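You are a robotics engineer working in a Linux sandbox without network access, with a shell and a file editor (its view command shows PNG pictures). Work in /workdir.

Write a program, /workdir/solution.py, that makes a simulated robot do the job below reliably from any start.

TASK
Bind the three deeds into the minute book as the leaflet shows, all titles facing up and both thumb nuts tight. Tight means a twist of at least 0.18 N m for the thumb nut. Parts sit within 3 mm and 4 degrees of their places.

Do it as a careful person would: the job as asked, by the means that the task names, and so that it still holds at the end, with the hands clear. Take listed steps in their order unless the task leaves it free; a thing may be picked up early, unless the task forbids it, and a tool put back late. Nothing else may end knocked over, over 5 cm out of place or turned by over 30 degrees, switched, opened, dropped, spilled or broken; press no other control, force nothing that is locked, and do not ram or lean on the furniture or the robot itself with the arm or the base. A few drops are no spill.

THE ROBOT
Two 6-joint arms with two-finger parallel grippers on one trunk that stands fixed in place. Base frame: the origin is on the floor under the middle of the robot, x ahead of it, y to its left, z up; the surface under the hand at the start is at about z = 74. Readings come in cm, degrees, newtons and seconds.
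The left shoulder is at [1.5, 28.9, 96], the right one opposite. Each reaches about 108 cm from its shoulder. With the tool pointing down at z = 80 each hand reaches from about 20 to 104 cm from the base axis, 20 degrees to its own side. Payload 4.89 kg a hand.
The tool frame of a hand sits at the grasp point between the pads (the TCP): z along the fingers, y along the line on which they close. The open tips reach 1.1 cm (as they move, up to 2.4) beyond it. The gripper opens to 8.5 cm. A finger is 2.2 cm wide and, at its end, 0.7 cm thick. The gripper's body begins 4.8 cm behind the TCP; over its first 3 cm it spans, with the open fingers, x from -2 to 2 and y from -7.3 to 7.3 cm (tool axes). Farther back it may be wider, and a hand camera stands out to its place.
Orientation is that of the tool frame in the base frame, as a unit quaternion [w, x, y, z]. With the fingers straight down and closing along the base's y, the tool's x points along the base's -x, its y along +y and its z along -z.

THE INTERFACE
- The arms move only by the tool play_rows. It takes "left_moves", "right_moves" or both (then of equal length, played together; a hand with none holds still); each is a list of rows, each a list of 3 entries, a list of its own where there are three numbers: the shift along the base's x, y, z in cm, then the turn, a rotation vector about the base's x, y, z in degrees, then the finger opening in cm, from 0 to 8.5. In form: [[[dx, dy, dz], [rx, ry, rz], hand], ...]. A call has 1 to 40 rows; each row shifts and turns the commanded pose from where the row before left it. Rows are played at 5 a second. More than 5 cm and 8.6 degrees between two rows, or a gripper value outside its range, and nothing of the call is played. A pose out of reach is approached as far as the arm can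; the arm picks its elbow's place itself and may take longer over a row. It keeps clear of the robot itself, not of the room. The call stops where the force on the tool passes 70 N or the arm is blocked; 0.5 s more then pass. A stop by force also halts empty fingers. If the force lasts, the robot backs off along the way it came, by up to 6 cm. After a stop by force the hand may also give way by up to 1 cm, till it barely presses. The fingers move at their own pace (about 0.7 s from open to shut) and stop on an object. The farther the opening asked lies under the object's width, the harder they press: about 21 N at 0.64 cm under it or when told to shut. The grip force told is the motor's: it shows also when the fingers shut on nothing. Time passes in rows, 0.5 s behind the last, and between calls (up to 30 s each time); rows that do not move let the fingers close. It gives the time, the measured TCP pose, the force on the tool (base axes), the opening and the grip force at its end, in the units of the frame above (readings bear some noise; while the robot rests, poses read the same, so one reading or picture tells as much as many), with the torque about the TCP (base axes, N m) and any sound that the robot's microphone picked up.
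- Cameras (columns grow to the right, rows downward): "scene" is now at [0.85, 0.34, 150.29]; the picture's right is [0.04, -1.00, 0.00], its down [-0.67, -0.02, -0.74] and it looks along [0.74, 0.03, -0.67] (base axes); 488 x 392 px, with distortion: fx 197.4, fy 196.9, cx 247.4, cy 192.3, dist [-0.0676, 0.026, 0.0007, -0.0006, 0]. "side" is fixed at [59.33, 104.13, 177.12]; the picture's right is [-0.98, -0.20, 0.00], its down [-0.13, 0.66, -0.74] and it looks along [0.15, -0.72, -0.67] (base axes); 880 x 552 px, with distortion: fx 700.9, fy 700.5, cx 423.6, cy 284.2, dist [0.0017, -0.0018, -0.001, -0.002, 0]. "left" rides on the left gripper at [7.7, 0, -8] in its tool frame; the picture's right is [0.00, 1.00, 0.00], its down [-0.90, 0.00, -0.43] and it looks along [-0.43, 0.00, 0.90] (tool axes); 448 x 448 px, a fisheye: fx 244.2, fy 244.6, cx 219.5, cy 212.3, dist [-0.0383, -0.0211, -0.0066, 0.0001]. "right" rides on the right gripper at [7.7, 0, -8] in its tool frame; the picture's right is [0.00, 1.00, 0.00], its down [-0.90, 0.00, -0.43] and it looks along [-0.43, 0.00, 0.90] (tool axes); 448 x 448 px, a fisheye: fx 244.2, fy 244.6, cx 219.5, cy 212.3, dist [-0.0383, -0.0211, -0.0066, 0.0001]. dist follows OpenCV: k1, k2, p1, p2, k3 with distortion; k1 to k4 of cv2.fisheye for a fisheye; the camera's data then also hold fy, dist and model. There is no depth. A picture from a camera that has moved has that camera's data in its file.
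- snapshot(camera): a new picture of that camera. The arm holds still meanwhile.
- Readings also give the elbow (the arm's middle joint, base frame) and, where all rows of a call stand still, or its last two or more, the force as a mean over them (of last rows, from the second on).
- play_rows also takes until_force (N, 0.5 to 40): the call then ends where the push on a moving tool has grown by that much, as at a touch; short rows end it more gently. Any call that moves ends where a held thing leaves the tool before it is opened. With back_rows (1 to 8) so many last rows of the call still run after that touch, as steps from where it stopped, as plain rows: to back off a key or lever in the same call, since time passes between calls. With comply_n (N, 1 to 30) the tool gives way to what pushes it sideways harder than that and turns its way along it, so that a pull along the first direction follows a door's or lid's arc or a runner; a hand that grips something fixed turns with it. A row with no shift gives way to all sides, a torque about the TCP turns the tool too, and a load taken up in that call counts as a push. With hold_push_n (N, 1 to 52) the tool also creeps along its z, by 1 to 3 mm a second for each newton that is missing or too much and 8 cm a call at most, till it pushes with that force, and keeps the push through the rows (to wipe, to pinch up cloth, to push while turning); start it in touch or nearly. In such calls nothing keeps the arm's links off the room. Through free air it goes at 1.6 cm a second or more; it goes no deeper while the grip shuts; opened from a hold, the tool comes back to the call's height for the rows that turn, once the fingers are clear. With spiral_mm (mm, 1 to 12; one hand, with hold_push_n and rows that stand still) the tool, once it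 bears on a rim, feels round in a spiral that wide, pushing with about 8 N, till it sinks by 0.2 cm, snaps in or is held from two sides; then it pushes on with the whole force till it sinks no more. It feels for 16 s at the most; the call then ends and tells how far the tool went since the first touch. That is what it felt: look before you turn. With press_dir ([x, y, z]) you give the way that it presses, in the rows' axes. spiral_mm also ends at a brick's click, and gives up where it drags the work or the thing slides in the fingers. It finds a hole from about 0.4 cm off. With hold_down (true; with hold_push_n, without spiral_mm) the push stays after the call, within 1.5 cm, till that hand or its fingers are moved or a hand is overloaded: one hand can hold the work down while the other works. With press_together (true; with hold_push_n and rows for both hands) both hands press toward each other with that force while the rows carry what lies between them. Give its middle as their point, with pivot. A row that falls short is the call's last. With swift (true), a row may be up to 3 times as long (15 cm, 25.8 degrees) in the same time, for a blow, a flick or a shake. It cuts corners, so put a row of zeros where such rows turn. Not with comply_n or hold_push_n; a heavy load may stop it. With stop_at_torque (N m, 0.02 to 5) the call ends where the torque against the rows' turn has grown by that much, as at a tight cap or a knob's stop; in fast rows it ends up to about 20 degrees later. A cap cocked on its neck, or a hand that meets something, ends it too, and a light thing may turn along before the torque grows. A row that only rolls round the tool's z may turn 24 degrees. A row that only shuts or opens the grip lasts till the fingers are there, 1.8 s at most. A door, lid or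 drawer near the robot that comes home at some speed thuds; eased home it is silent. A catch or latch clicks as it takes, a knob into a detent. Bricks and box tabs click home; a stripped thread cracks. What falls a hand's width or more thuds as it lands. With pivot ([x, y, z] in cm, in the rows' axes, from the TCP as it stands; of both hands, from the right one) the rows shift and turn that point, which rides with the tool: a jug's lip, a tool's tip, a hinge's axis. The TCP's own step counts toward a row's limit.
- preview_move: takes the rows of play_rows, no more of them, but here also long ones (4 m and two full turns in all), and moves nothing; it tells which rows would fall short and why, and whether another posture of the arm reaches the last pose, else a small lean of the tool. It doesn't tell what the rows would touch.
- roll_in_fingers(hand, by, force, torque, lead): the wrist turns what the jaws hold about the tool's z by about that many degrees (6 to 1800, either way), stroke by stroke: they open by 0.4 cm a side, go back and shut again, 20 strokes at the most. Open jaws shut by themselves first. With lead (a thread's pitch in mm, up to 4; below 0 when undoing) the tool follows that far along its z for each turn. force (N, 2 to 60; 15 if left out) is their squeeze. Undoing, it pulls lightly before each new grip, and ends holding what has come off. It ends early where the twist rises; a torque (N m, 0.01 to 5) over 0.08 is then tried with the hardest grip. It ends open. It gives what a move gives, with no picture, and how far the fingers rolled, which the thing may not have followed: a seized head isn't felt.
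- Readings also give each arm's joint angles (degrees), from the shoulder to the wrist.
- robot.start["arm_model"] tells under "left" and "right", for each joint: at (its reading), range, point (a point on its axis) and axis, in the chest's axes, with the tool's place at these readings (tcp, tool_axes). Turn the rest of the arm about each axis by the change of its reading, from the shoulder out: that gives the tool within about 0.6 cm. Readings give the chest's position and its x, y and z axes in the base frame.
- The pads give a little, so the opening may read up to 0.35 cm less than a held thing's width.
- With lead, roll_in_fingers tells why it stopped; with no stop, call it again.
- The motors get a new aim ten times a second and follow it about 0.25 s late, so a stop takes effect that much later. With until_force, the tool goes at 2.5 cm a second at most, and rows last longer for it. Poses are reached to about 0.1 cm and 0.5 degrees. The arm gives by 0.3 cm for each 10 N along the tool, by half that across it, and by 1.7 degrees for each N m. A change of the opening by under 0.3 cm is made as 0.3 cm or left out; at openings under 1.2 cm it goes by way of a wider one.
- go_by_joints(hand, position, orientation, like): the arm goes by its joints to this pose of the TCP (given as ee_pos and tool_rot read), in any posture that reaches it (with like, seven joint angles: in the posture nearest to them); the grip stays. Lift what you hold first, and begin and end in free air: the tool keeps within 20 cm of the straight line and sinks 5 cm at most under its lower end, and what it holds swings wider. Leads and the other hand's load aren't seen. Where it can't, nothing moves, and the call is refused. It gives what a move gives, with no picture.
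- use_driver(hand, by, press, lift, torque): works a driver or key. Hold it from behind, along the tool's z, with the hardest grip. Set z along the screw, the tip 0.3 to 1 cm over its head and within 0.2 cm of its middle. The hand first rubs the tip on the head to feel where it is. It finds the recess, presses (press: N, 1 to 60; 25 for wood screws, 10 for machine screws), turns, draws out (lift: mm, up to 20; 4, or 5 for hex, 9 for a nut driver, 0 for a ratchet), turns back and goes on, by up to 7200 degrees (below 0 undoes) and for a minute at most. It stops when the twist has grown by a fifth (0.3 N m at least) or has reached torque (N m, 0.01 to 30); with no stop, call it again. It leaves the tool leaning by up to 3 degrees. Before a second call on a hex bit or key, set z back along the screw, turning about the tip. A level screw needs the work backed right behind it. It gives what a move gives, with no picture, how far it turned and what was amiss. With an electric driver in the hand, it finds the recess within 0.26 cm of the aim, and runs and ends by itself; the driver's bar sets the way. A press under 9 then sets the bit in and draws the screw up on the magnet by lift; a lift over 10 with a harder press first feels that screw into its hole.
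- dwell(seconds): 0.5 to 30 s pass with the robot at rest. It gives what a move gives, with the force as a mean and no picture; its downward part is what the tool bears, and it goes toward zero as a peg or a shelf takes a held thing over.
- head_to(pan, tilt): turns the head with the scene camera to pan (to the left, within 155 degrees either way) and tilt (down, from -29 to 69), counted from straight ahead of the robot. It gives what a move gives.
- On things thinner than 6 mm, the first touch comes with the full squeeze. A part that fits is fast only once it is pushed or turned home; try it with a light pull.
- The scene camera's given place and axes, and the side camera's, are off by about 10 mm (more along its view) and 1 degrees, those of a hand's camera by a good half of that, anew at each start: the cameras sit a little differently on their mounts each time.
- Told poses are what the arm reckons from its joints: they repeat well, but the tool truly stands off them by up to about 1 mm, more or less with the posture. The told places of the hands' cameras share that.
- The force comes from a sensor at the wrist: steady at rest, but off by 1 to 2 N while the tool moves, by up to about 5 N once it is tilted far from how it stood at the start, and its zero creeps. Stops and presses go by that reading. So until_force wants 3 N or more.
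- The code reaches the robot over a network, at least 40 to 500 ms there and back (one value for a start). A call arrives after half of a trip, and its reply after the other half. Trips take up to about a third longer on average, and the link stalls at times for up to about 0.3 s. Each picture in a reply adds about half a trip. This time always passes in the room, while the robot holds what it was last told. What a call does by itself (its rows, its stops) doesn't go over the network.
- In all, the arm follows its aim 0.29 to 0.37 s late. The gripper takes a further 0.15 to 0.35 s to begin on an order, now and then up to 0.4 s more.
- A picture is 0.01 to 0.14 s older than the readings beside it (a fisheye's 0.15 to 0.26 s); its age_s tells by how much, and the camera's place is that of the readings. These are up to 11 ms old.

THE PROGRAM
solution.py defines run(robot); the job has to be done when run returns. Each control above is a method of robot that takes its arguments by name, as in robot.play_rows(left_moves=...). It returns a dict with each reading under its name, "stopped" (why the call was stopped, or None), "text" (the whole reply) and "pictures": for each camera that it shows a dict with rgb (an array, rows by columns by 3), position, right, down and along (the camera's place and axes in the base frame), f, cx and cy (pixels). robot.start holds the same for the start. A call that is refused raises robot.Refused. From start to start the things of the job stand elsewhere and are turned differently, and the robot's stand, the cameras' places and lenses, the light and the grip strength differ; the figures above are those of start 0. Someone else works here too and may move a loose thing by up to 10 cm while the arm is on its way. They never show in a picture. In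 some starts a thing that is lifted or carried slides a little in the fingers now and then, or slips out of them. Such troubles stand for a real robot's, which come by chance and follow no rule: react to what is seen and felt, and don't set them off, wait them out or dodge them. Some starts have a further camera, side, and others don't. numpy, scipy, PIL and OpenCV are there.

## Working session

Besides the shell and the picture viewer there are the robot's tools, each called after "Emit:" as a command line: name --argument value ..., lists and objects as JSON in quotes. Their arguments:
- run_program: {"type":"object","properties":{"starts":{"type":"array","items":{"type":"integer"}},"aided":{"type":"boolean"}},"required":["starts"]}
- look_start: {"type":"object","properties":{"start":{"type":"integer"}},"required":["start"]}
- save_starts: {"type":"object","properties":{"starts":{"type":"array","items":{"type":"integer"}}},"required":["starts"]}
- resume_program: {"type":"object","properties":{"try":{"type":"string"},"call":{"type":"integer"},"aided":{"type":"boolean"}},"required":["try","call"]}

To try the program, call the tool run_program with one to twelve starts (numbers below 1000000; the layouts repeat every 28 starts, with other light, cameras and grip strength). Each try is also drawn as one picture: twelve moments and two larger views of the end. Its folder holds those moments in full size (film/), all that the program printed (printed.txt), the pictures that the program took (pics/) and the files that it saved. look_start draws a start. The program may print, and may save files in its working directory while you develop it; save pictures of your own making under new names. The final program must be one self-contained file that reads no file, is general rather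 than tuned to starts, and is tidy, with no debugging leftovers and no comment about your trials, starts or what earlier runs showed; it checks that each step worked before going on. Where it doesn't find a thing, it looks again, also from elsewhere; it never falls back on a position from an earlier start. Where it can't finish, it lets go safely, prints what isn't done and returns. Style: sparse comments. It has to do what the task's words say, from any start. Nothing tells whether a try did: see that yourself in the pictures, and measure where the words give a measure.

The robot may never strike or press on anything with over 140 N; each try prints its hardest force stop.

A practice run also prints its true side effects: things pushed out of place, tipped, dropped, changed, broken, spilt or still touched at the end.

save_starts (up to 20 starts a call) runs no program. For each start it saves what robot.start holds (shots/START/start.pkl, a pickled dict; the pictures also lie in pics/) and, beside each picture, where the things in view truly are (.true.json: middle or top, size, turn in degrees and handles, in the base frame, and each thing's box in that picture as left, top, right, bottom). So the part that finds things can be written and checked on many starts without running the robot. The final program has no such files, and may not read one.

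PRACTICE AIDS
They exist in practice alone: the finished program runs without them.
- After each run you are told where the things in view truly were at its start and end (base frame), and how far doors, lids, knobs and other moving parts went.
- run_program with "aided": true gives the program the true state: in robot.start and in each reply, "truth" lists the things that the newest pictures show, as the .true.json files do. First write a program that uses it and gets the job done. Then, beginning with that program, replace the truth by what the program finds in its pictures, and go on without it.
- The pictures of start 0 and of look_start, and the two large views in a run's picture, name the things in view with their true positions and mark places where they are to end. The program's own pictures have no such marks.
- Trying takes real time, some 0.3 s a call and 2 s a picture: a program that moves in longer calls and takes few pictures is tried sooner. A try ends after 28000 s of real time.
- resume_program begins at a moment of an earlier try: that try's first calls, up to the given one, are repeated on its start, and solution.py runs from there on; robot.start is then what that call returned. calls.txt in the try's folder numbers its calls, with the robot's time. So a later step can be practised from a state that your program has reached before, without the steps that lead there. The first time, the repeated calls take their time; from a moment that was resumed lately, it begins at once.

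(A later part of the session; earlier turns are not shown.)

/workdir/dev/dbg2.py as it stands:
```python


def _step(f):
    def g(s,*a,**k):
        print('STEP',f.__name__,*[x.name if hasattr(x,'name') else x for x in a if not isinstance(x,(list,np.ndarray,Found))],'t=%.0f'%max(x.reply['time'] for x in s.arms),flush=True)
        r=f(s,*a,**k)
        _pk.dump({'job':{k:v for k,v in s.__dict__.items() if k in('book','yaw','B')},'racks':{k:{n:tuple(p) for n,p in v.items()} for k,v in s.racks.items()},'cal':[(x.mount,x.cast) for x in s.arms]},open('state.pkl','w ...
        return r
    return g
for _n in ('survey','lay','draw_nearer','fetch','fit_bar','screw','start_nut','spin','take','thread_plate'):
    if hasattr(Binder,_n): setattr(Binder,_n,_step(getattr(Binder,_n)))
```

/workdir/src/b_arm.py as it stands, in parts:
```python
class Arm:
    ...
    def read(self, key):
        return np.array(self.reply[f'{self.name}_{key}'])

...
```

```bash
cd /workdir && awk '/STEP fit_bar/,/STEP screw/' runs/025_start16/printed.txt | sed -n '12,75p' | grep -v LOOK | sed -E 's/ dR \[[^]]*\]//; s/ g [0-9. ]*$//' | cut -c1-130 | awk 'NR<9 || NR%3==0 || NR>50'; awk '/STEP screw 4/,/could not be run/' runs/025_start1/printed.txt | grep -E '^  t|STEP' | sed -E 's/ dR \[[^]]*\]//' | cut -c1-130 | sed -n '9,90p' | awk 'NR<16 || NR>52'
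```

```text
  t=440 l [85.61 18.34 84.24] dP [-0.07 -0.02 -0.01] F [2.6, 1.1, 1.1] M [0.06, 0.24, -0.26]
  t=442 l [85.61 18.34 84.24] dP [-0.07 -0.02 -0.01] F [2.5, 0.9, 1.4] M [0.13, 0.22, -0.26]
  t=443 l [85.63 18.32 89.51] dP [-0.05 -0.04  0.01] F [3.1, 0.2, -0.1] M [0.13, 0.27, -0.33]
  t=444 l [94.58 17.72 89.5 ] dP [-0.03 -0.01  0.  ] F [3.1, 1.5, 0.0] M [-0.01, 0.29, -0.35]
  t=446 l [98.51 17.4  86.71] dP [-0.09 -0.04  0.01] F [1.9, 1.2, 0.4] M [0.07, 0.17, -0.2]
FIND find_holes [[98.46 12.66 85.11]  [99.07 20.71 85.11]] 0.1s
  t=447 l [98.74 17.22 86.42] dP [-0.03 -0.09  0.03] F [1.9, 1.6, 0.1] M [0.0, 0.18, -0.21]
FIND find_holes [[98.67 12.46 84.82]  [99.28 20.52 84.82]] 0.1s
  t=448 l [98.71 17.23 86.07] dP [-0.06 -0.08  0.43] F [2.3, -1.1, 8.5] M [0.12, 0.24, -0.25]
  t=452 l [98.7  17.23 86.06] dP [-0.21 -0.06  0.42] F [-1.8, 0.8, 8.5] M [0.14, 0.34, -0.26]
  t=454 l [98.66 17.38 86.06] dP [ 0.03 -0.06  0.42] F [3.6, -0.2, 6.9] M [0.01, 0.25, -0.31]
  t=458 l [98.49 17.29 85.48] dP [-0.1   0.11  0.19] F [-3.2, 3.3, 3.1] M [0.2, 0.39, -0.29]
  t=461 l [98.5  17.28 85.46] dP [-0.23  0.12  0.17] F [-5.9, 5.5, 2.9] M [0.2, 0.46, -0.22]
  t=464 l [98.48 17.27 85.13] dP [-0.15  0.01  0.19] F [-3.4, 2.2, 4.0] M [0.05, 0.34, -0.4]
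  t=467 l [98.5  17.26 85.13] dP [-0.31 -0.14  0.19] F [-9.6, 0.4, 5.7] M [0.09, 0.5, -0.28]
  t=470 l [98.46 17.3  85.11] dP [-0.03  0.    0.17] F [1.8, 1.7, 3.7] M [-0.13, 0.24, -0.27]
  t=473 l [98.49 17.26 85.13] dP [-0.26  0.21  0.19] F [-6.7, 7.6, 6.6] M [0.06, 0.5, -0.34]
  t=476 l [98.52 17.25 85.12] dP [-0.46 -0.1   0.18] F [-13.5, 2.6, 5.4] M [0.05, 0.66, -0.36]
  t=479 l [98.51 17.43 85.06] dP [-0.18 -0.18  0.12] F [-3.6, -2.0, 3.5] M [-0.08, 0.48, -0.43]
  t=482 l [98.52 17.45 84.93] dP [-0.2  -0.05  0.34] F [-6.2, 1.6, 7.9] M [-0.07, 0.5, -0.31]
  t=485 l [98.52 17.46 84.92] dP [-0.16 -0.33  0.33] F [-4.8, -4.2, 7.9] M [-0.08, 0.47, -0.22]
  t=488 l [98.49 17.46 84.91] dP [-0.02 -0.02  0.32] F [1.5, 1.2, 6.6] M [-0.08, 0.29, -0.28]
  t=491 l [98.52 17.45 84.9 ] dP [-0.35  0.03  0.31] F [-9.9, 3.5, 8.7] M [0.01, 0.61, -0.2]
  t=492 l [98.53 17.45 84.9 ] dP [-0.42 -0.08  0.31] F [-14.0, 2.0, 8.4] M [-0.01, 0.72, -0.25]
  t=493 l [98.53 17.46 84.89] dP [-0.44 -0.21  0.3 ] F [-14.0, 0.0, 8.8] M [0.01, 0.72, -0.32]
  t=494 l [98.53 17.46 84.89] dP [-0.39 -0.34  0.3 ] F [-12.2, -3.7, 8.9] M [-0.06, 0.68, -0.26]
  t=495 l [98.51 17.47 84.88] dP [-0.3  -0.42  0.29] F [-7.4, -5.9, 9.2] M [-0.05, 0.54, -0.28]
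  t=496 l [98.5  17.47 84.88] dP [-0.18 -0.46  0.29] F [-3.4, -6.2, 7.6] M [-0.11, 0.44, -0.24]
  t=497 l [98.44 17.5  84.72] dP [-0.1  -0.4   0.13] F [3.7, -6.4, 3.8] M [0.02, 0.27, -0.26]
  t=500 l [98.45 17.5  84.71] dP [-0.09 -0.4   0.12] F [3.0, 0.4, 0.9] M [0.12, 0.27, -0.32]
  t=500 l [98.5  17.84 87.05] dP [-0.04 -0.06  0.05] F [2.1, 1.1, 0.6] M [0.0, 0.18, -0.27]
STEP screw -4 t=500
  t=608 l [75.89  8.77 84.44] dP [-0.04  0.03 -0.02] F [0.0, 0.5, 1.0] M [-0.13, 0.09, -0.07] g 2.52 37.5
  t=609 l [75.92  8.72 89.47] dP [-0.01 -0.02 -0.03] F [0.2, 0.9, -0.2] M [-0.15, 0.05, -0.11] g 2.52 37.9
  t=611 l [91.98 23.92 89.05] dP [-0.01 -0.03  0.05] F [-0.2, 0.5, 0.0] M [-0.1, 0.03, -0.09] g 2.48 38.5
  t=612 l [91.95 23.92 86.65] dP [-0.04 -0.03  0.01] F [0.1, 0.9, 0.6] M [-0.15, 0.1, -0.11] g 2.48 37.7
  t=614 l [91.96 24.   86.33] dP [-0.03  0.05  0.5 ] F [-1.5, 1.5, 8.2] M [-0.49, 0.03, -0.1] g 2.52 37.4
  t=616 l [92.02 24.27 86.3 ] dP [-0.06 -0.01  0.47] F [-1.9, -1.6, 7.4] M [0.04, 0.08, 0.02] g 2.52 37.9
  t=617 l [92.03 24.27 86.31] dP [-0.05 -0.01 -0.07] F [-0.5, -0.1, -1.6] M [0.0, -0.03, -0.02] g 2.52 37.9
  t=618 l [92.05 24.24 86.33] dP [-0.03 -0.04 -0.35] F [-1.2, -0.3, -9.4] M [0.06, -0.06, -0.04] g 2.52 37.5
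  t=621 l [91.76 23.91 86.58] dP [-0.12  0.01 -0.06] F [0.3, 0.5, 0.2] M [-0.11, 0.1, -0.08] g 2.52 37.5
  t=623 l [91.9  23.85 86.74] dP [ 0.02 -0.05  0.1 ] F [0.3, 0.6, 0.0] M [-0.11, 0.07, -0.08] g 2.52 38.1
  t=624 l [91.99 23.99 86.62] dP [ 0.11  0.09 -0.02] F [0.3, 0.7, 0.1] M [-0.14, 0.09, -0.07] g 2.52 37.5
  t=625 l [91.83 23.81 86.68] dP [-0.05 -0.09  0.04] F [0.5, 1.1, 0.2] M [-0.16, 0.1, -0.12] g 2.52 37.3
  t=626 l [91.88 23.97 86.67] dP [0.   0.07 0.03] F [0.2, 0.8, 0.0] M [-0.13, 0.07, -0.1] g 2.52 37.9
  t=628 l [91.91 23.94 86.53] dP [0.03 0.04 0.72] F [1.0, 1.3, 11.2] M [-0.05, 0.04, -0.07] g 2.52 37.6
  t=630 l [91.92 24.2  86.51] dP [-0.05 -0.04  0.7 ] F [-4.4, -2.8, 11.7] M [-0.1, 0.05, -0.04] g 2.52 38.1
  t=683 l [91.3  25.5  86.25] dP [-0.57  1.03  0.54] F [-1.0, 3.7, 10.3] M [-0.05, -0.08, -0.02] g 2.48 38.1
  t=684 l [91.28 25.44 86.25] dP [-0.59  0.97 -0.01] F [-1.2, 3.0, 2.6] M [0.02, -0.07, -0.02] g 2.48 38.0
  t=685 l [91.23 25.2  86.41] dP [-0.64  0.73 -0.15] F [-0.2, 0.4, -0.4] M [-0.06, -0.04, -0.04] g 2.48 37.7
  t=688 l [91.09 24.75 86.58] dP [-0.6   0.79 -0.06] F [-0.3, 1.6, 0.9] M [-0.13, 0.07, -0.08] g 2.48 37.6
  t=688 l [91.48 24.1  86.88] dP [-0.21  0.14  0.24] F [-7.0, 4.1, 5.5] M [0.01, 0.22, -0.05] g 2.48 37.8
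  t=690 l [91.67 24.02 86.87] dP [-0.02  0.06  0.23] F [-8.2, 6.0, 10.5] M [0.03, 0.29, -0.09] g 2.48 38.2
  t=691 l [91.66 23.98 86.87] dP [-0.03  0.02  0.23] F [-8.2, 6.6, 12.9] M [0.07, 0.23, -0.08] g 2.48 38.0
  t=692 l [91.73 23.93 86.83] dP [ 0.04 -0.03  0.19] F [-8.4, 6.2, 16.5] M [0.08, 0.28, -0.07] g 2.48 37.7
  t=693 l [91.73 23.89 86.82] dP [ 0.04 -0.07  0.18] F [-7.1, 5.1, 19.5] M [0.01, 0.22, -0.08] g 2.48 37.5
  t=694 l [91.71 23.88 86.81] dP [ 0.02 -0.08  0.17] F [-7.2, 3.5, 22.0] M [-0.01, 0.19, -0.06] g 2.48 37.5
  t=695 l [92.15 23.91 86.47] dP [ 0.46 -0.05  0.8 ] F [6.6, 2.6, 29.7] M [-0.02, -0.21, -0.09] g 2.48 37.8
  t=698 l [92.01 24.2  85.93] dP [ 0.23 -0.09  0.26] F [0.4, -0.1, 24.0] M [-0.06, -0.01, -0.05] g 2.48 37.6
  t=699 l [92.01 24.19 85.94] dP [ 0.23 -0.1  -0.28] F [1.0, 0.6, 15.5] M [-0.07, -0.1, -0.06] g 2.48 37.5
  t=700 l [92.01 24.19 85.93] dP [ 0.23 -0.1   0.06] F [0.3, 0.6, 20.3] M [-0.06, -0.04, -0.06] g 2.48 37.6
  t=702 l [92.01 24.2  85.94] dP [ 0.23 -0.09  0.07] F [0.3, 0.3, 0.7] M [0.01, 0.06, -0.08] g 3.32 0.0
  t=704 l [91.92 23.92 85.1 ] dP [ 0.23 -0.13 -0.77] F [1.5, 0.0, 6.5] M [0.02, -0.01, -0.13] g 3.36 0.2
  t=705 l [91.96 23.94 85.08] dP [ 0.   -0.06 -0.28] F [-7.9, 2.4, 15.2] M [0.0, 0.17, -0.05] g 3.4 2.1
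  t=707 l [92.01 24.01 85.17] dP [ 0.05  0.01 -0.19] F [-4.5, 3.6, 15.2] M [0.05, 0.04, -0.06] g 2.48 37.7
  t=708 l [92.01 24.01 85.17] dP [ 0.05 -0.01 -0.19] F [-4.4, 3.6, 15.0] M [0.05, 0.05, -0.04] g 2.48 37.8
  t=710 l [92.01 24.01 85.17] dP [ 0.05 -0.01 -0.19] F [0.0, 0.5, 0.5] M [-0.07, 0.02, -0.06] g 3.36 0.1
STEP spin -11.763998635780071 24 t=710
  t=711 l [92.01 24.01 85.17] dP [ 0.05 -0.01 -0.19] F [-0.1, 0.7, 0.7] M [-0.08, 0.03, -0.07] g 3.36 0.0
  t=742 l [92.71 23.54 85.12] dP [0. 0. 0.] F [0.5, 1.6, 4.1] M [-0.16, 0.03, -0.11] g 3.04 0.1 NOTOK q [  2  52   0  74 160  84  
STEP screw 4 t=747
STEP start_nut -11.763998635780071 t=747
  t=751 l [ 83.01  19.9  105.13] dP [-0.02  0.01 -0.09] F [-0.5, 0.9, 0.4] M [-0.14, -0.09, -0.05] g 8.53 0.0
STEP fetch thumb nut t=751
  t=754 l [ 74.05  39.79 114.25] dP [-0.03 -0.01 -0.11] F [-0.2, 1.0, 0.1] M [-0.14, -0.04, -0.04] g 8.53 0.0
  t=763 l [ 54.96  49.96 111.84] dP [-0.04 -0.04 -0.16] F [0.0, 0.6, 0.3] M [-0.06, -0.02, -0.02] g 8.53 0.0
STEP screw 4 t=763
```

```bash
cd /workdir && python3 - <<'EOF'
import re,glob,numpy as np
for f in sorted(glob.glob('/workdir/runs/025_*/printed.txt')):
    txt=open(f).read()
    for part in txt.split('STEP start_nut')[1:]:
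        if 'STEP spin' not in part: continue
        part=part[part.index('STEP take'):part.index('STEP spin')]
        rows=[(np.array(m[1].split(),float),np.array(m[2].split(),float),eval(m[3]),float(m[4])) for m in re.finditer(r't=\d+ l \[(.*?)\] dP \[(.*?)\].* F (\[.*?\]) M.* g ([\d.]+)',part)]
        i=[k for k,r in enumerate(rows) if r[0][2]>88.7 and r[3]<2.7][-1]
        print(f.split('/')[3][9:],'grip z %.2f |'%rows[i-2][0][2],' '.join('%.2f(%.2f,%.0f)'%(r[0][2],r[1][2],r[2][2]) for r in rows[i+1:i+9]),'| dxy',rows[-6][1][:2],len(rows)-i)
EOF
```

```text
0 grip z 84.52 | 86.71(-0.01,-0) 86.67(-0.05,-1) 86.77(0.05,-1) 86.75(0.03,-0) 86.71(-0.01,-1) 86.12(0.19,3) 86.11(0.18,3) 86.12(-0.36,-5) | dxy [-0.1  -0.02] 16
0 grip z 84.41 | 86.60(-0.01,-0) 86.09(0.27,5) 86.06(0.24,6) 86.07(-0.30,-4) 86.07(0.05,2) 86.07(0.05,-1) 86.01(-0.01,0) 85.30(-0.06,0) | dxy [-0.1   0.06] 12
1 grip z 84.49 | 86.79(0.10,1) 86.63(-0.06,0) 86.73(0.04,1) 86.60(-0.09,0) 86.70(0.01,0) 86.09(0.21,4) 86.09(0.21,4) 86.10(-0.33,-8) | dxy [-0.02 -0.09] 16
1 grip z 84.44 | 86.65(0.01,1) 86.33(0.50,8) 86.30(0.47,7) 86.31(-0.07,-2) 86.33(-0.35,-9) 86.58(-0.06,0) 86.74(0.10,0) 86.62(-0.02,0) | dxy [ 0.23 -0.09] 70
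15 grip z 84.46 | 86.68(0.02,-2) 86.01(0.17,2) 86.01(0.17,2) 86.01(-0.38,-5) 86.01(-0.03,-0) 86.01(-0.03,-1) 86.03(-0.01,-1) 85.29(-0.07,-1) | dxy [ 0.03 -0.08] 12
15 grip z 84.49 | 86.69(0.00,-1) 86.12(0.23,2) 86.09(0.20,2) 86.10(-0.34,-9) 86.10(0.01,-4) 86.10(0.01,-2) 86.08(-0.01,-1) 85.38(0.02,-1) | dxy [ 0.   -0.03] 12
16 grip z 84.53 | 86.73(0.00,-0) 86.73(0.00,-0) 86.27(0.34,6) 86.28(0.35,5) 86.40(-0.08,0) 86.79(0.01,0) 86.73(0.00,0) 86.73(0.00,0) | dxy [-0.02  0.02] 19
16 grip z 84.49 | 86.68(-0.01,0) 86.12(0.22,3) 86.08(0.18,3) 86.09(-0.36,-4) 86.08(-0.02,0) 86.07(-0.03,1) 86.13(0.03,1) 85.37(0.01,1) | dxy [0.02 0.03] 12
17 grip z 84.48 | 86.77(0.09,2) 86.66(-0.02,2) 86.07(0.17,6) 86.06(0.16,4) 86.07(-0.38,-6) 86.06(-0.04,1) 86.05(-0.05,0) 86.11(0.01,1) | dxy [0.01 0.04] 13
17 grip z 84.45 | 86.71(0.06,2) 86.20(0.41,9) 86.19(0.40,7) 86.27(-0.07,0) 86.63(-0.01,-0) 86.64(-0.01,2) 86.65(0.00,2) 86.20(0.35,7) | dxy [-0.07 -0.24] 45
19 grip z 84.47 | 86.69(0.02,0) 86.11(0.26,5) 86.11(0.26,5) 86.11(-0.29,-3) 86.11(0.06,0) 86.11(0.06,1) 86.09(0.04,1) 85.45(0.09,1) | dxy [ 0.01 -0.01] 12
19 grip z 84.46 | 86.70(0.04,1) 86.05(0.23,5) 86.04(0.22,5) 86.04(-0.33,-3) 86.04(0.02,2) 86.02(0.00,1) 86.02(0.00,1) 85.45(0.09,1) | dxy [0.03 0.06] 12
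22 grip z 84.37 | 86.48(-0.09,-2) 86.56(-0.01,-2) 85.96(0.18,2) 85.97(0.19,2) 85.97(-0.36,-5) 85.97(-0.01,-2) 86.02(0.04,-0) 86.00(0.02,-1) | dxy [-0.02  0.04] 13
22 grip z 84.48 | 86.72(0.04,-1) 86.69(0.01,-1) 86.67(-0.01,-1) 86.08(0.19,2) 86.05(0.16,3) 86.06(-0.38,-5) 86.05(-0.04,-1) 86.06(-0.03,0) | dxy [-0.03  0.06] 14
7 grip z 84.43 | 86.64(0.01,-1) 86.03(0.21,3) 86.02(0.20,2) 86.02(-0.35,-8) 86.02(-0.00,-5) 86.03(0.01,-0) 86.00(-0.02,-1) 85.35(-0.01,-1) | dxy [-0.03 -0.05] 12
7 grip z 84.46 | 86.65(-0.01,-2) 86.14(0.27,3) 86.11(0.24,2) 86.12(-0.30,-8) 86.12(0.05,-4) 86.08(0.01,-1) 86.13(0.06,-1) 85.40(0.04,-1) | dxy [0.   0.01] 12
```

```bash
cd /workdir; ls; wc -l src/*; cat dev/build.sh; cat src/a_base.py src/b_arm.py
```

```text
__pycache__
dev
pics
runs
shots
solution.py
src
start0
w
   68 src/a_base.py
  176 src/b_arm.py
   91 src/c_view.py
   39 src/d_marks.py
  108 src/e_find.py
   55 src/f_grasp.py
  449 src/g_job.py
  986 total
#!/bin/bash
cd /workdir
if [ "$1" = final ]; then cat src/*.py > solution.py; else
cat src/[a-f]*.py dev/dbg.py src/[g-z]*.py dev/dbg2.py $1 > solution.py; fi
python3 -m py_compile solution.py && wc -l solution.py
"""Binds the three deeds into the minute book. Lengths in cm, angles in degrees, base frame."""
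from collections import namedtuple
from itertools import product

import cv2
import numpy as np
from scipy.ndimage import gaussian_filter1d, map_coordinates
from scipy.optimize import least_squares
from scipy.spatial.transform import Rotation

TABLE, BOARD, COVER, BAR_TOP, POST_TOP, CARRY = 74.0, 79.4, 81.6, 82.6, 83.4, 87.0
UP = np.array([0, 0, 1.0])
DOWN = np.diag([-1.0, 1, -1])
EYE = np.array([7.7, 0, -8])
EYE_AXES = np.array([[0, -.9026, -.4305], [1, 0, 0], [0, -.4305, .9026]])

# top and holes are heights in the rack; rim leads from the colour's border to the middle of the top edge.
Plate = namedtuple('Plate', 'name length thick top holes rim hue spread depth')
PLATES = [Plate('yellow deed', 29.7, .6, 96, 76.2, .3, -80, 9, .25),
          Plate('green deed', 29.7, .6, 96, 76.2, .3, -134, 15, .14),
          Plate('blue deed', 29.7, .6, 96, 76.2, .3, 127, 25, .06),
          Plate('red cover', 30.7, .4, 97, 76.7, -.2, 0, 14, .22)]
# low is the fingertips' height over the ground; rolls and shifts are the liberties that a grip may take.
Part = namedtuple('Part', 'name length width height low rolls shifts')
BAR = Part('clamp bar', 16, 2, 1, .22, (0, 5, -5), (0,))
NUT = Part('thumb nut', 2.5, 2.5, 1.6, .35, (0, 5, -5, 10, -10), (0, .7))
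Found = namedtuple('Found', 'point yaw score')


class Trouble(Exception):
    pass


def rot(x=0, y=0, z=0):
    return Rotation.from_rotvec([x, y, z], degrees=True).as_matrix()


def turn_of(R):
    return Rotation.from_matrix(R).as_rotvec(degrees=True)


def heading(v):
    return np.degrees(np.arctan2(v[1], v[0]))


def toward(azimuth):
    return rot(z=azimuth)[:, 0]


def at(point, z):
    return np.array([point[0], point[1], z], float)


def leaning(azimuth, tilt, roll=0):
    """Tool axes with the fingers tilted from straight down toward the azimuth."""
    return rot(z=azimuth) @ rot(y=-tilt) @ rot(z=roll) @ DOWN


def norm(v):
    return np.linalg.norm(v, axis=-1)


def spiral(pitch, radius):
    """Level offsets, about a pitch apart, outward from zero."""
    radii = pitch * np.sqrt(np.arange(np.pi * (radius / pitch) ** 2) / np.pi)
    return [r * toward(360 * r / pitch) for r in radii]


class Arm:
    """An arm with its commanded pose (P, T), its finger opening and its camera."""

    def __init__(self, robot, name):
        self.robot, self.name = robot, name
        self.side = 1 if name == 'right' else -1
        self.base = np.array([6, -42 * self.side, 96])
        self.reply, self.gap, self.crossed = robot.start, 8.5, False
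        self.mount, self.cast = np.zeros(6), np.zeros(2)
        self.P, self.T = self.measured()

    def read(self, key):
        return np.array(self.reply[f'{self.name}_{key}'])

    def measured(self):
        return self.read('ee_pos'), Rotation.from_quat(np.roll(self.read('tool_rot'), -1)).as_matrix()

    def solve(self, P, T, flip=1):
        """Joint angles, reach to spare and height of the forearm's end; flip picks the wrist's posture."""
        mirror = np.array([1, self.side, 1])
        x, z = T[:, 0] * mirror, T[:, 2] * mirror
        wrist = (P - self.base) * mirror - 24.2 * z
        pan = np.arctan2(wrist[1], wrist[0]) - np.arcsin(min(1, 13.4 / norm(wrist[:2])))
        ahead, aside = np.array([np.cos(pan), np.sin(pan), 0]), np.array([-np.sin(pan), np.cos(pan), 0])
        pitch = np.arctan2(flip * z @ ahead, flip * z[2]) - np.pi / 2
        link = np.sin(pitch) * ahead + np.cos(pitch) * UP
        end = wrist - 10 * link
        span = np.hypot(end @ ahead, end[2])
        elbow = np.arccos(np.clip((span ** 2 - 42.5 ** 2 - 39.2 ** 2) / (2 * 42.5 * 39.2), -1, 1))
        lift = np.arctan2(end @ ahead, end[2]) - np.arctan2(39.2 * np.sin(elbow), 42.5 + 39.2 * np.cos(elbow))
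        joints = [pan, lift, 0, elbow, (lift + elbow + np.pi / 2 - pitch + 1.3) % (2 * np.pi) - 1.3,
                  flip * np.arccos(np.clip(z @ aside, -1, 1)), np.arctan2(np.cross(x, link) @ z, -link @ x)]
        return np.degrees(joints), 81.7 - span, end[2] + 96

    def spare(self, P, T, flip=1):
        return self.solve(P, T, flip)[1]

    def bearing(self, point):
        return heading(point - self.base)

    def within_reach(self, P, T, back=None, spare=1.5):
        back = toward(self.bearing(P)) if back is None else back
        for k in np.arange(0, 50, .5):
            if self.spare(P - k * back, T) > spare:
                return P - k * back, T
        raise Trouble(f'a pose is out of the {self.name} arm\'s reach')

    def vantage(self, target, eye, azimuth):
        """A pose with the camera at eye, or as near as reach allows, and the target clear of the fingers."""
        for k in range(50):
            place = eye - k * toward(self.bearing(eye))
            ray = target - place
            T = leaning(azimuth, np.clip(heading([-ray[2], ray @ toward(azimuth)]) - 8, 0, 45))
            if self.spare(place - T @ EYE, T) > 1.5:
                break
        return place - T @ EYE, T

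    def move(self, *way, gap=None, step=4.0, turn=7.5, **options):
        """Goes straight through the poses; returns whether it got to the last one."""
        self.gap = self.gap if gap is None else gap
        (P, T), (P0, T0), rows = (self.P, self.T), (self.P, self.T), []
        for P1, T1 in way:
            spin = turn_of(T1 @ T0.T)
            n = max(1, int(np.ceil(max(norm(P1 - P0) / step, norm(spin) / turn) - 1e-6)))
            for k in np.arange(1, n + 1) / n:
                by = np.round(P0 + k * (P1 - P0) - P, 2)
                about = np.round(turn_of(rot(*k * spin) @ T0 @ T.T), 1)
                rows.append([by.tolist(), about.tolist(), self.gap])
                P, T = P + by, rot(*about) @ T
            P0, T0 = P1, T1
        for i in range(0, len(rows), 40):
            self.reply = self.robot.play_rows(**{f'{self.name}_moves': rows[i:i + 40]}, **options)
            if self.reply['stopped'] or 'out of reach' in self.reply['text']:
                self.P, self.T = self.measured()
                return False
        self.P, self.T = P, T
        return True

    def shift(self, by, **options):
        return self.move((self.P + by, self.T), **options)

    def travel(self, *way, **options):
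        """A move through free air, which has to arrive."""
        for _ in range(3):
            if self.move(*way, **options):
                P, T = self.measured()
                if norm(P - self.P) < .3 and norm(turn_of(T @ self.T.T)) < .9:
                    return
                self.P, self.T, way = P, T, way[-1:]
            else:
                break
        raise Trouble(f'the {self.name} arm did not get through')

    def sweep(self, P, T, **options):
        """Travels between poses with the fingers downward, twisting the way that the wrist's range allows."""
        def numbers(P, T):
            axis = np.cross(T[:, 2], UP)
            lean = axis / (norm(axis) + 1e-9) * heading([-T[2, 2], norm(axis)])
            twist, joints = heading(rot(*-lean) @ T[:, 1]) - 90, self.solve(P, T)[0]
            return np.r_[P, lean, twist + 360 * round((self.side * (joints[0] - joints[6]) - twist) / 360)]

        a, b = numbers(self.P, self.T), numbers(P, T)
        n = int(max(norm((b - a)[:3]) / 3.8, norm((b - a)[3:]) / 7.2)) + 1
        way = [self.within_reach(x[:3], rot(*x[3:6]) @ rot(z=x[6]) @ DOWN, spare=.5) for x in np.linspace(a, b, n + 1)[1:-1]]
        self.travel(*way, (P, T), **options)

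    def crossing(self):
        """The way by which the wrist flips over, from fingers down to fingers level."""
        way = []
        for roll in range(0, 113, 7):
            T = rot(x=self.side * roll) @ DOWN
            way.append((np.array([50, -28.6 * self.side, 102 + 44 * max(toward(roll)[0], .25)]) + 24.2 * T[:, 2], T))
        return way

    def rise(self, z):
        if self.P[2] < z - .1:
            self.travel(*(self.within_reach(at(self.P, h), self.T, spare=min(.5, self.spare(self.P, self.T) - .2))
                          for h in np.linspace(self.P[2], z, int((z - self.P[2]) / 3.5) + 2)[1:]))

    def park(self):
        home = np.array([55, -50 * self.side, 112.])
        if norm(self.P - home) < 1:
            return
        self.rise(104)
        if self.crossed:
            self.travel(*self.crossing()[max(0, int((90 - self.read('joint angles')[5]) / 7))::-1])
            self.crossed = False
        self.sweep(home, DOWN)

    def swivel(self, axis, angle, step=7, **options):
        """Turns the hand about the upright line through axis."""
        turns = [rot(z=a) for a in np.linspace(0, angle, int(abs(angle) / step) + 2)[1:]]
        return self.move(*((axis + R @ (self.P - axis), R @ self.T) for R in turns), **options)

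    def touch(self, P, force=6, step=.5):
        """Moves gently to P; returns how far short of it something stopped the hand."""
        return 0 if self.move((P, self.T), step=step, until_force=force) else norm(self.P - P)

    def give(self):
        return self.measured()[0] - self.P

    def feel_down(self, drops, blocked):
        """Lowers a part over the posts, feeling round for them wherever it is blocked."""
        for drop in drops:
            centre = self.P - drop * UP
            for offset in spiral(.14, .5):
                if not self.move((centre + offset, self.T), step=.25):
                    return False
                if not blocked():
                    break
            else:
                return False
        return True

    def settle(self, within=.07):
        """Trims the hand, free of load, onto its commanded pose."""
        goal = self.P, self.T
        for _ in range(4):
            P, T = self.measured()
            askew = norm(turn_of(T @ goal[1].T)) > .45
            if norm(P - goal[0]) < within and not askew:
                break
            self.P, self.T = P, T if askew else goal[1]
            self.move(goal)

    def grip(self, gap):
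        self.move((self.P, self.T), (self.P, self.T), gap=gap)
        return float(self.read('finger_gap'))

    def calibrate(self, mount, cast):
        self.mount, self.cast = mount, self.cast + cast

    def look(self):
        return View(self.robot.snapshot(camera=self.name)['pictures'][self.name], self.mount, self.cast)
```

```bash
cd /workdir; cat src/c_view.py src/d_marks.py
```

```text
class View:
    """A picture from a hand's fisheye; mount corrects the camera's told place and axes."""

    def __init__(self, picture, mount, cast):
        self.rgb = picture['rgb'].astype(np.float32)
        level = np.log(cv2.GaussianBlur(self.rgb, (0, 0), .6) + 8)
        self.chroma = level[..., [0, 2]] - level[..., 1:2] - np.float32(cast)
        self.told = np.array(picture['position'])
        self.told_axes = Rotation.from_matrix(np.c_[picture['right'], picture['down'], picture['along']]).as_matrix()
        self.focal = np.array([picture['f'], picture['fy']])
        self.middle = np.array([picture['cx'], picture['cy']])
        self.lens = [*picture['dist'][::-1], 1]
        self.remount(mount)

    def remount(self, mount):
        self.eye, self.axes = self.told + self.told_axes @ mount[:3], self.told_axes @ rot(*mount[3:])

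    def pixels(self, points):
        c = (points - self.eye) @ self.axes
        r = norm(c[..., :2]) + 1e-9
        angle = np.minimum(np.arctan2(r, c[..., 2]), 1.25)
        return c[..., :2] * (angle * np.polyval(self.lens, angle ** 2) / r)[..., None] * self.focal + self.middle

    def flat(self, centre, R, half, res, image=None):
        """The patch of a plane round centre: rows run along R's x, columns along its y."""
        a, b = (np.arange(-round(h / res), round(h / res) + 1) * res for h in half)
        uv = self.pixels(centre + a[:, None, None] * R[:, 0] + b[:, None] * R[:, 1]).astype(np.float32)
        if image is None:
            return cv2.remap(self.rgb, uv[..., 0], uv[..., 1], cv2.INTER_CUBIC).clip(0, 255)
        return cv2.remap(image, uv[..., 0], uv[..., 1], cv2.INTER_LINEAR)


def board_outline(centre, yaw):
    """Points on the back board's edge and their outward normals."""
    points, normals = [], []
    for s in (1, -1):
        for y in np.linspace(-14.6, 14.6, 30):
            points.append([11 * s, y, 0])
            normals.append([s, 0, 0])
        for x in np.linspace(-10.3, 10.3, 22):
            points.append([x, 15.35 * s, 0])
            normals.append([0, s, 0])
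    R = rot(z=yaw)
    return at(centre, BOARD) + np.array(points) @ R.T, np.array(normals) @ R.T


def trace_edge(view, points, normals, reach):
    """The steepest fall from cream to brass within reach (pixels) of each outline point."""
    uv = view.pixels(points)
    along = view.pixels(points + .05 * np.cross(normals, UP)) - uv
    along /= norm(along)[:, None] + 1e-9
    out = along[:, ::-1] * [1, -1]
    out *= np.sign(((view.pixels(points + .05 * normals) - uv) * out).sum(1))[:, None]
    steps = np.arange(-reach - 2, reach + 2.01, .25)
    lines = [uv[:, None] + steps[:, None] * out[:, None] + k * along[:, None] for k in (-1.5, -.5, .5, 1.5)]
    profile = np.mean([map_coordinates(view.rgb[..., 2], line.T[::-1], order=1).T for line in lines], 0)
    fall = -4 * gaussian_filter1d(profile, 2.5, axis=1, order=1)
    i, n = fall[:, 8:-8].argmax(1) + 8, np.arange(len(uv))
    a, b, c = fall[n, i - 1], fall[n, i], fall[n, i + 1]
    offset = steps[i] + .25 * np.clip(.5 * (a - c) / (a - 2 * b + c - 1e-9), -1, 1)
    good = (b > 6) & (i > 8) & (i < len(steps) - 9) & (norm(uv - view.middle) < 205)
    return uv + offset[:, None] * out, out, good


def fit_board(views, board, fixed=False):
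    """The board and the camera's mount that fit its outline in all views; the score is the share that fits."""
    def roughly(view, mount):
        view.remount(mount)
        return find_board(view, board.point, 6, board.yaw + np.arange(-5, 6))

    mounts = [np.array([0, 0, depth, 0, 0, 0]) for depth in np.arange(-4, 4.1, .8)]
    x = np.r_[board.point[:2], board.yaw, max(mounts, key=lambda mount: sum(roughly(view, mount).score for view in views)), 0]
    for reach in (6, 5, 3, 2):
        seen = []
        for view in views:
            view.remount(x[3:9])
            guess = roughly(view, x[3:9])[:2] if reach == 6 else (x[:2], x[2])
            seen.append(trace_edge(view, *board_outline(*guess), reach))

        def misfit(x):
            points, errors = board_outline(x[:2], x[2])[0], []
            for view, (uv, out, good) in zip(views, seen):
                view.remount(x[3:9])
                errors.append((((view.pixels(points) - uv) * out).sum(1) + x[9])[good])
            return np.r_[np.concatenate(errors), .3 * x[3:], 3 * fixed * (x[:3] - [*board.point[:2], board.yaw])]

        fit = least_squares(misfit, x, loss='soft_l1' if reach > 3 else 'cauchy', f_scale=.4)
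        x = fit.x
    return Found(at(x, BOARD), x[2], np.sum(np.abs(fit.fun[:-10]) < .6) / (104 * len(views))), x[3:9]


FINE = .02
RADIUS = np.hypot(*np.mgrid[-35:36, -35:36]) * FINE


def mean_over(image, mask):
    return cv2.filter2D(image, -1, mask.astype(np.float32) / mask.sum())


def best_pair(scores, centre, R, swing):
    """The two points 8 cm apart, within swing of R's y, that score best together, and the lower score."""
    rows, cols = scores[0].shape
    best = (-np.inf,)
    for across in range(-round(swing / FINE), round(swing / FINE) + 1, 4):
        apart = round(np.sqrt((8 / FINE) ** 2 - across ** 2))
        a, b = max(0, -across), rows - max(0, across)
        both = np.minimum(scores[0][a:b, :-apart], scores[1][a + across:b + across, apart:])
        i, j = np.unravel_index(both.argmax(), both.shape)
        if both[i, j] > best[0]:
            best = both[i, j], (i + a, j), (i + a + across, j + apart)
    points = []
    for score, (i, j) in zip(scores, best[1:]):
        i, j = max(i - 7, 0), max(j - 7, 0)
        near = score[i:i + 15, j:j + 15]
        di, dj = np.unravel_index(near.argmax(), near.shape)
        points.append(centre + R @ [i + di - rows // 2, j + dj - cols // 2, 0] * FINE)
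    return np.array(points), best[0]


def find_holes(view, centre, R, reach):
    """A part's two holes in the plane through centre, or None."""
    patch = cv2.GaussianBlur(view.flat(centre, R, (reach + .7, reach + 4.7), FINE), (0, 0), 1.5)
    ground = cv2.medianBlur(patch.astype(np.uint8), 75).astype(np.float32)
    odd = np.minimum(norm(np.log((patch + 10) / (ground + 10))) / .5, 1)
    score = mean_over(odd, RADIUS < .35) - mean_over(odd, (RADIUS > .38) & (RADIUS < .6))
    score = score[30:-30, 30:-30]
    points, quality = best_pair([score, score], centre, R, min(reach, 2))
    return points if quality > .25 and abs(norm(points[1] - points[0]) - 8) < .25 else None
```

```bash
cd /workdir; cat src/e_find.py
```

```text
def search(view, image, pattern, size, centre, reach, yaws, res, allowed=None):
    """The level pose near centre at which pattern scores best.

    pattern gets a function that averages the image over a box (x0, x1, y0, y1) in the pose's axes.
    """
    best = Found(centre, 0, -np.inf)
    n, pad = round(reach / res), [round(s / res) + 1 for s in size]
    grid = np.stack([*np.mgrid[-n:n + 1, -n:n + 1] * res, np.zeros((2 * n + 1,) * 2)], -1)
    for yaw in yaws:
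        R = rot(z=yaw)
        total = cv2.integral(view.flat(centre, R, [(n + p) * res for p in pad], res, image), sdepth=cv2.CV_64F)

        def box(x0, x1, y0, y1):
            i, k, j, l = (round(v / res) + p for v, p in zip((x0, x1, y0, y1), np.repeat(pad, 2)))
            corner = [total[a:a + 2 * n + 1, b:b + 2 * n + 1] for a in (i, k + 1) for b in (j, l + 1)]
            return (corner[0] - corner[1] - corner[2] + corner[3]) / ((k + 1 - i) * (l + 1 - j))

        points, score = centre + grid @ R.T, pattern(box)
        if allowed:
            score = np.where(allowed(points), score, -np.inf)
        top = np.unravel_index(score.argmax(), score.shape)
        if score[top] > best.score:
            best = Found(points[top], yaw, score[top])
    return best


def find_cast(view, book):
    """The colour that the grey table round the book has in this camera."""
    patch = view.flat(at(book, TABLE), np.eye(3), (20, 30), .5, view.chroma)
    x, y = np.abs(np.mgrid[-40:41, -60:61]) / 2
    patch = patch[(x > 16) | (y > 20)]
    return np.median(patch[np.argsort(norm(patch - [.04, -.1]))[:len(patch) // 3]], 0)


def find_board(view, centre, reach, yaws):
    """The cream back board inside its brass rim."""
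    def pattern(box):
        steps = [box(9.4, 10.4, -14, 14) - box(11.1, 11.7, -14, 14), box(-10.4, -9.4, -14, 14) - box(-11.7, -11.1, -14, 14),
                 box(-10, 10, 13.8, 14.8) - box(-10, 10, 15.5, 16), box(-10, 10, -14.8, -13.8) - box(-10, 10, -16, -15.5)]
        return (np.min(steps, 0) + np.mean(steps, 0)) / 2

    return search(view, np.log(view.rgb[..., 2] + 8), pattern, (12, 16.5), at(centre, BOARD), reach, yaws, .25)


def likeness(view, plate):
    off = (heading(view.chroma.T).T - plate.hue + 180) % 360 - 180
    return np.clip(2 - np.abs(off) / plate.spread, 0, 1) * np.clip(norm(view.chroma) / plate.depth - 1, 0, 1)


def find_plate(view, plate, centre, reach, side):
    """A plate standing near centre with its face to that side, by the near half of its top edge."""
    def pattern(box):
        def band(x0, x1, y0, y1):
            return box(x0, x1, *sorted((side * y0, side * y1)))

        face = np.minimum(band(1, 7, .1, 1.6), band(7, 14, .1, 1.6))
        beyond = np.maximum(band(0, 7, -.8, -.1), band(7, 14, -.8, -.1))
        return face - beyond + .4 * (band(.1, 2, .1, .6) - band(-2, -.1, .1, .6) - 1)

    like, end = likeness(view, plate), at(centre, plate.top) - [14, 0, 0]
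    point, yaw, _ = search(view, like, pattern, (14, 1.6), end, reach, range(-36, 37, 3), .3)
    point, yaw, score = search(view, like, pattern, (14, 1.6), point, 1.5, yaw + np.arange(-3, 3.1, .5), .08)
    return Found(point + rot(z=yaw) @ [plate.length / 2, -side * plate.rim, 0], yaw, score)


def find_nut(view, centre, reach, allowed=None):
    """A brass disc lying on the surface at centre's height."""
    brass = np.clip((-view.chroma[..., 1] - .15) / .35, 0, 1)
    point = centre + 1.05 * UP
    for res, span in ((.2, reach), (.03, .5)):
        n = round(2.4 / res)
        x, y = np.mgrid[-n:n + 1, -n:n + 1] * res
        r, patch = np.hypot(x, y), view.flat(point, np.eye(3), (span + 2.4,) * 2, res, brass)
        if res > .1:
            sector = np.arctan2(y, x) // (np.pi / 3) % 6
            around = np.sort([mean_over(patch, (r > 1.7) & (r < 2.4) & (sector == k)) for k in range(6)], 0)
            score = mean_over(patch, r < 1.1) - around[3:].mean(0)
        else:
            score = mean_over(patch, r < 1.3) - mean_over(patch, (r > 1.3) & (r < 1.8))
        score = score[n:-n, n:-n]
        m = len(score) // 2
        points = point + np.stack([*np.mgrid[-m:m + 1, -m:m + 1] * res, 0 * score], -1)
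        if res > .1:
            score = np.where(allowed(points), score, -1) if allowed else score
            quality = score.max()
        point = points[np.unravel_index(score.argmax(), score.shape)]
    return Found(at(point, centre[2]), 0, quality) if quality > .45 else None


def find_bar(view, centre, reach, allowed=None):
    """A plain grey strip with two dark holes, on the surface at centre's height."""
    image = np.dstack([np.log(view.rgb.mean(2) + 25), norm(view.chroma)])

    def pattern(box):
        holes = []
        for x in (-4, 4):
            around = [box(x - 1.6, x - .8, -.4, .4), box(x + .8, x + 1.6, -.4, .4), box(x - .3, x + .3, .6, .7) + .06, box(x - .3, x + .3, -.7, -.6) + .06]
            holes.append((np.min(around, 0) - box(x - .2, x + .2, -.2, .2))[..., 0])
        strip = np.array([box(x, x + 2, -.6, .6) for x in (-7.5, -3, -1, 1, 5.5)])
        return np.min(holes, 0) - .2 * np.ptp(strip[..., 0], axis=0) - np.maximum(strip[..., 1].max(0) - .15, 0)

    point, yaw, score = search(view, image, pattern, (7.5, 1), centre + UP, reach, range(0, 180, 3), .2, allowed)
    if score < 0:
        return None
    point, yaw, score = search(view, image, pattern, (7.5, 1), point, .5, yaw + np.arange(-3, 3.1, .5), .05)
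    return Found(at(point, centre[2]), yaw, score) if score > .13 else None
```

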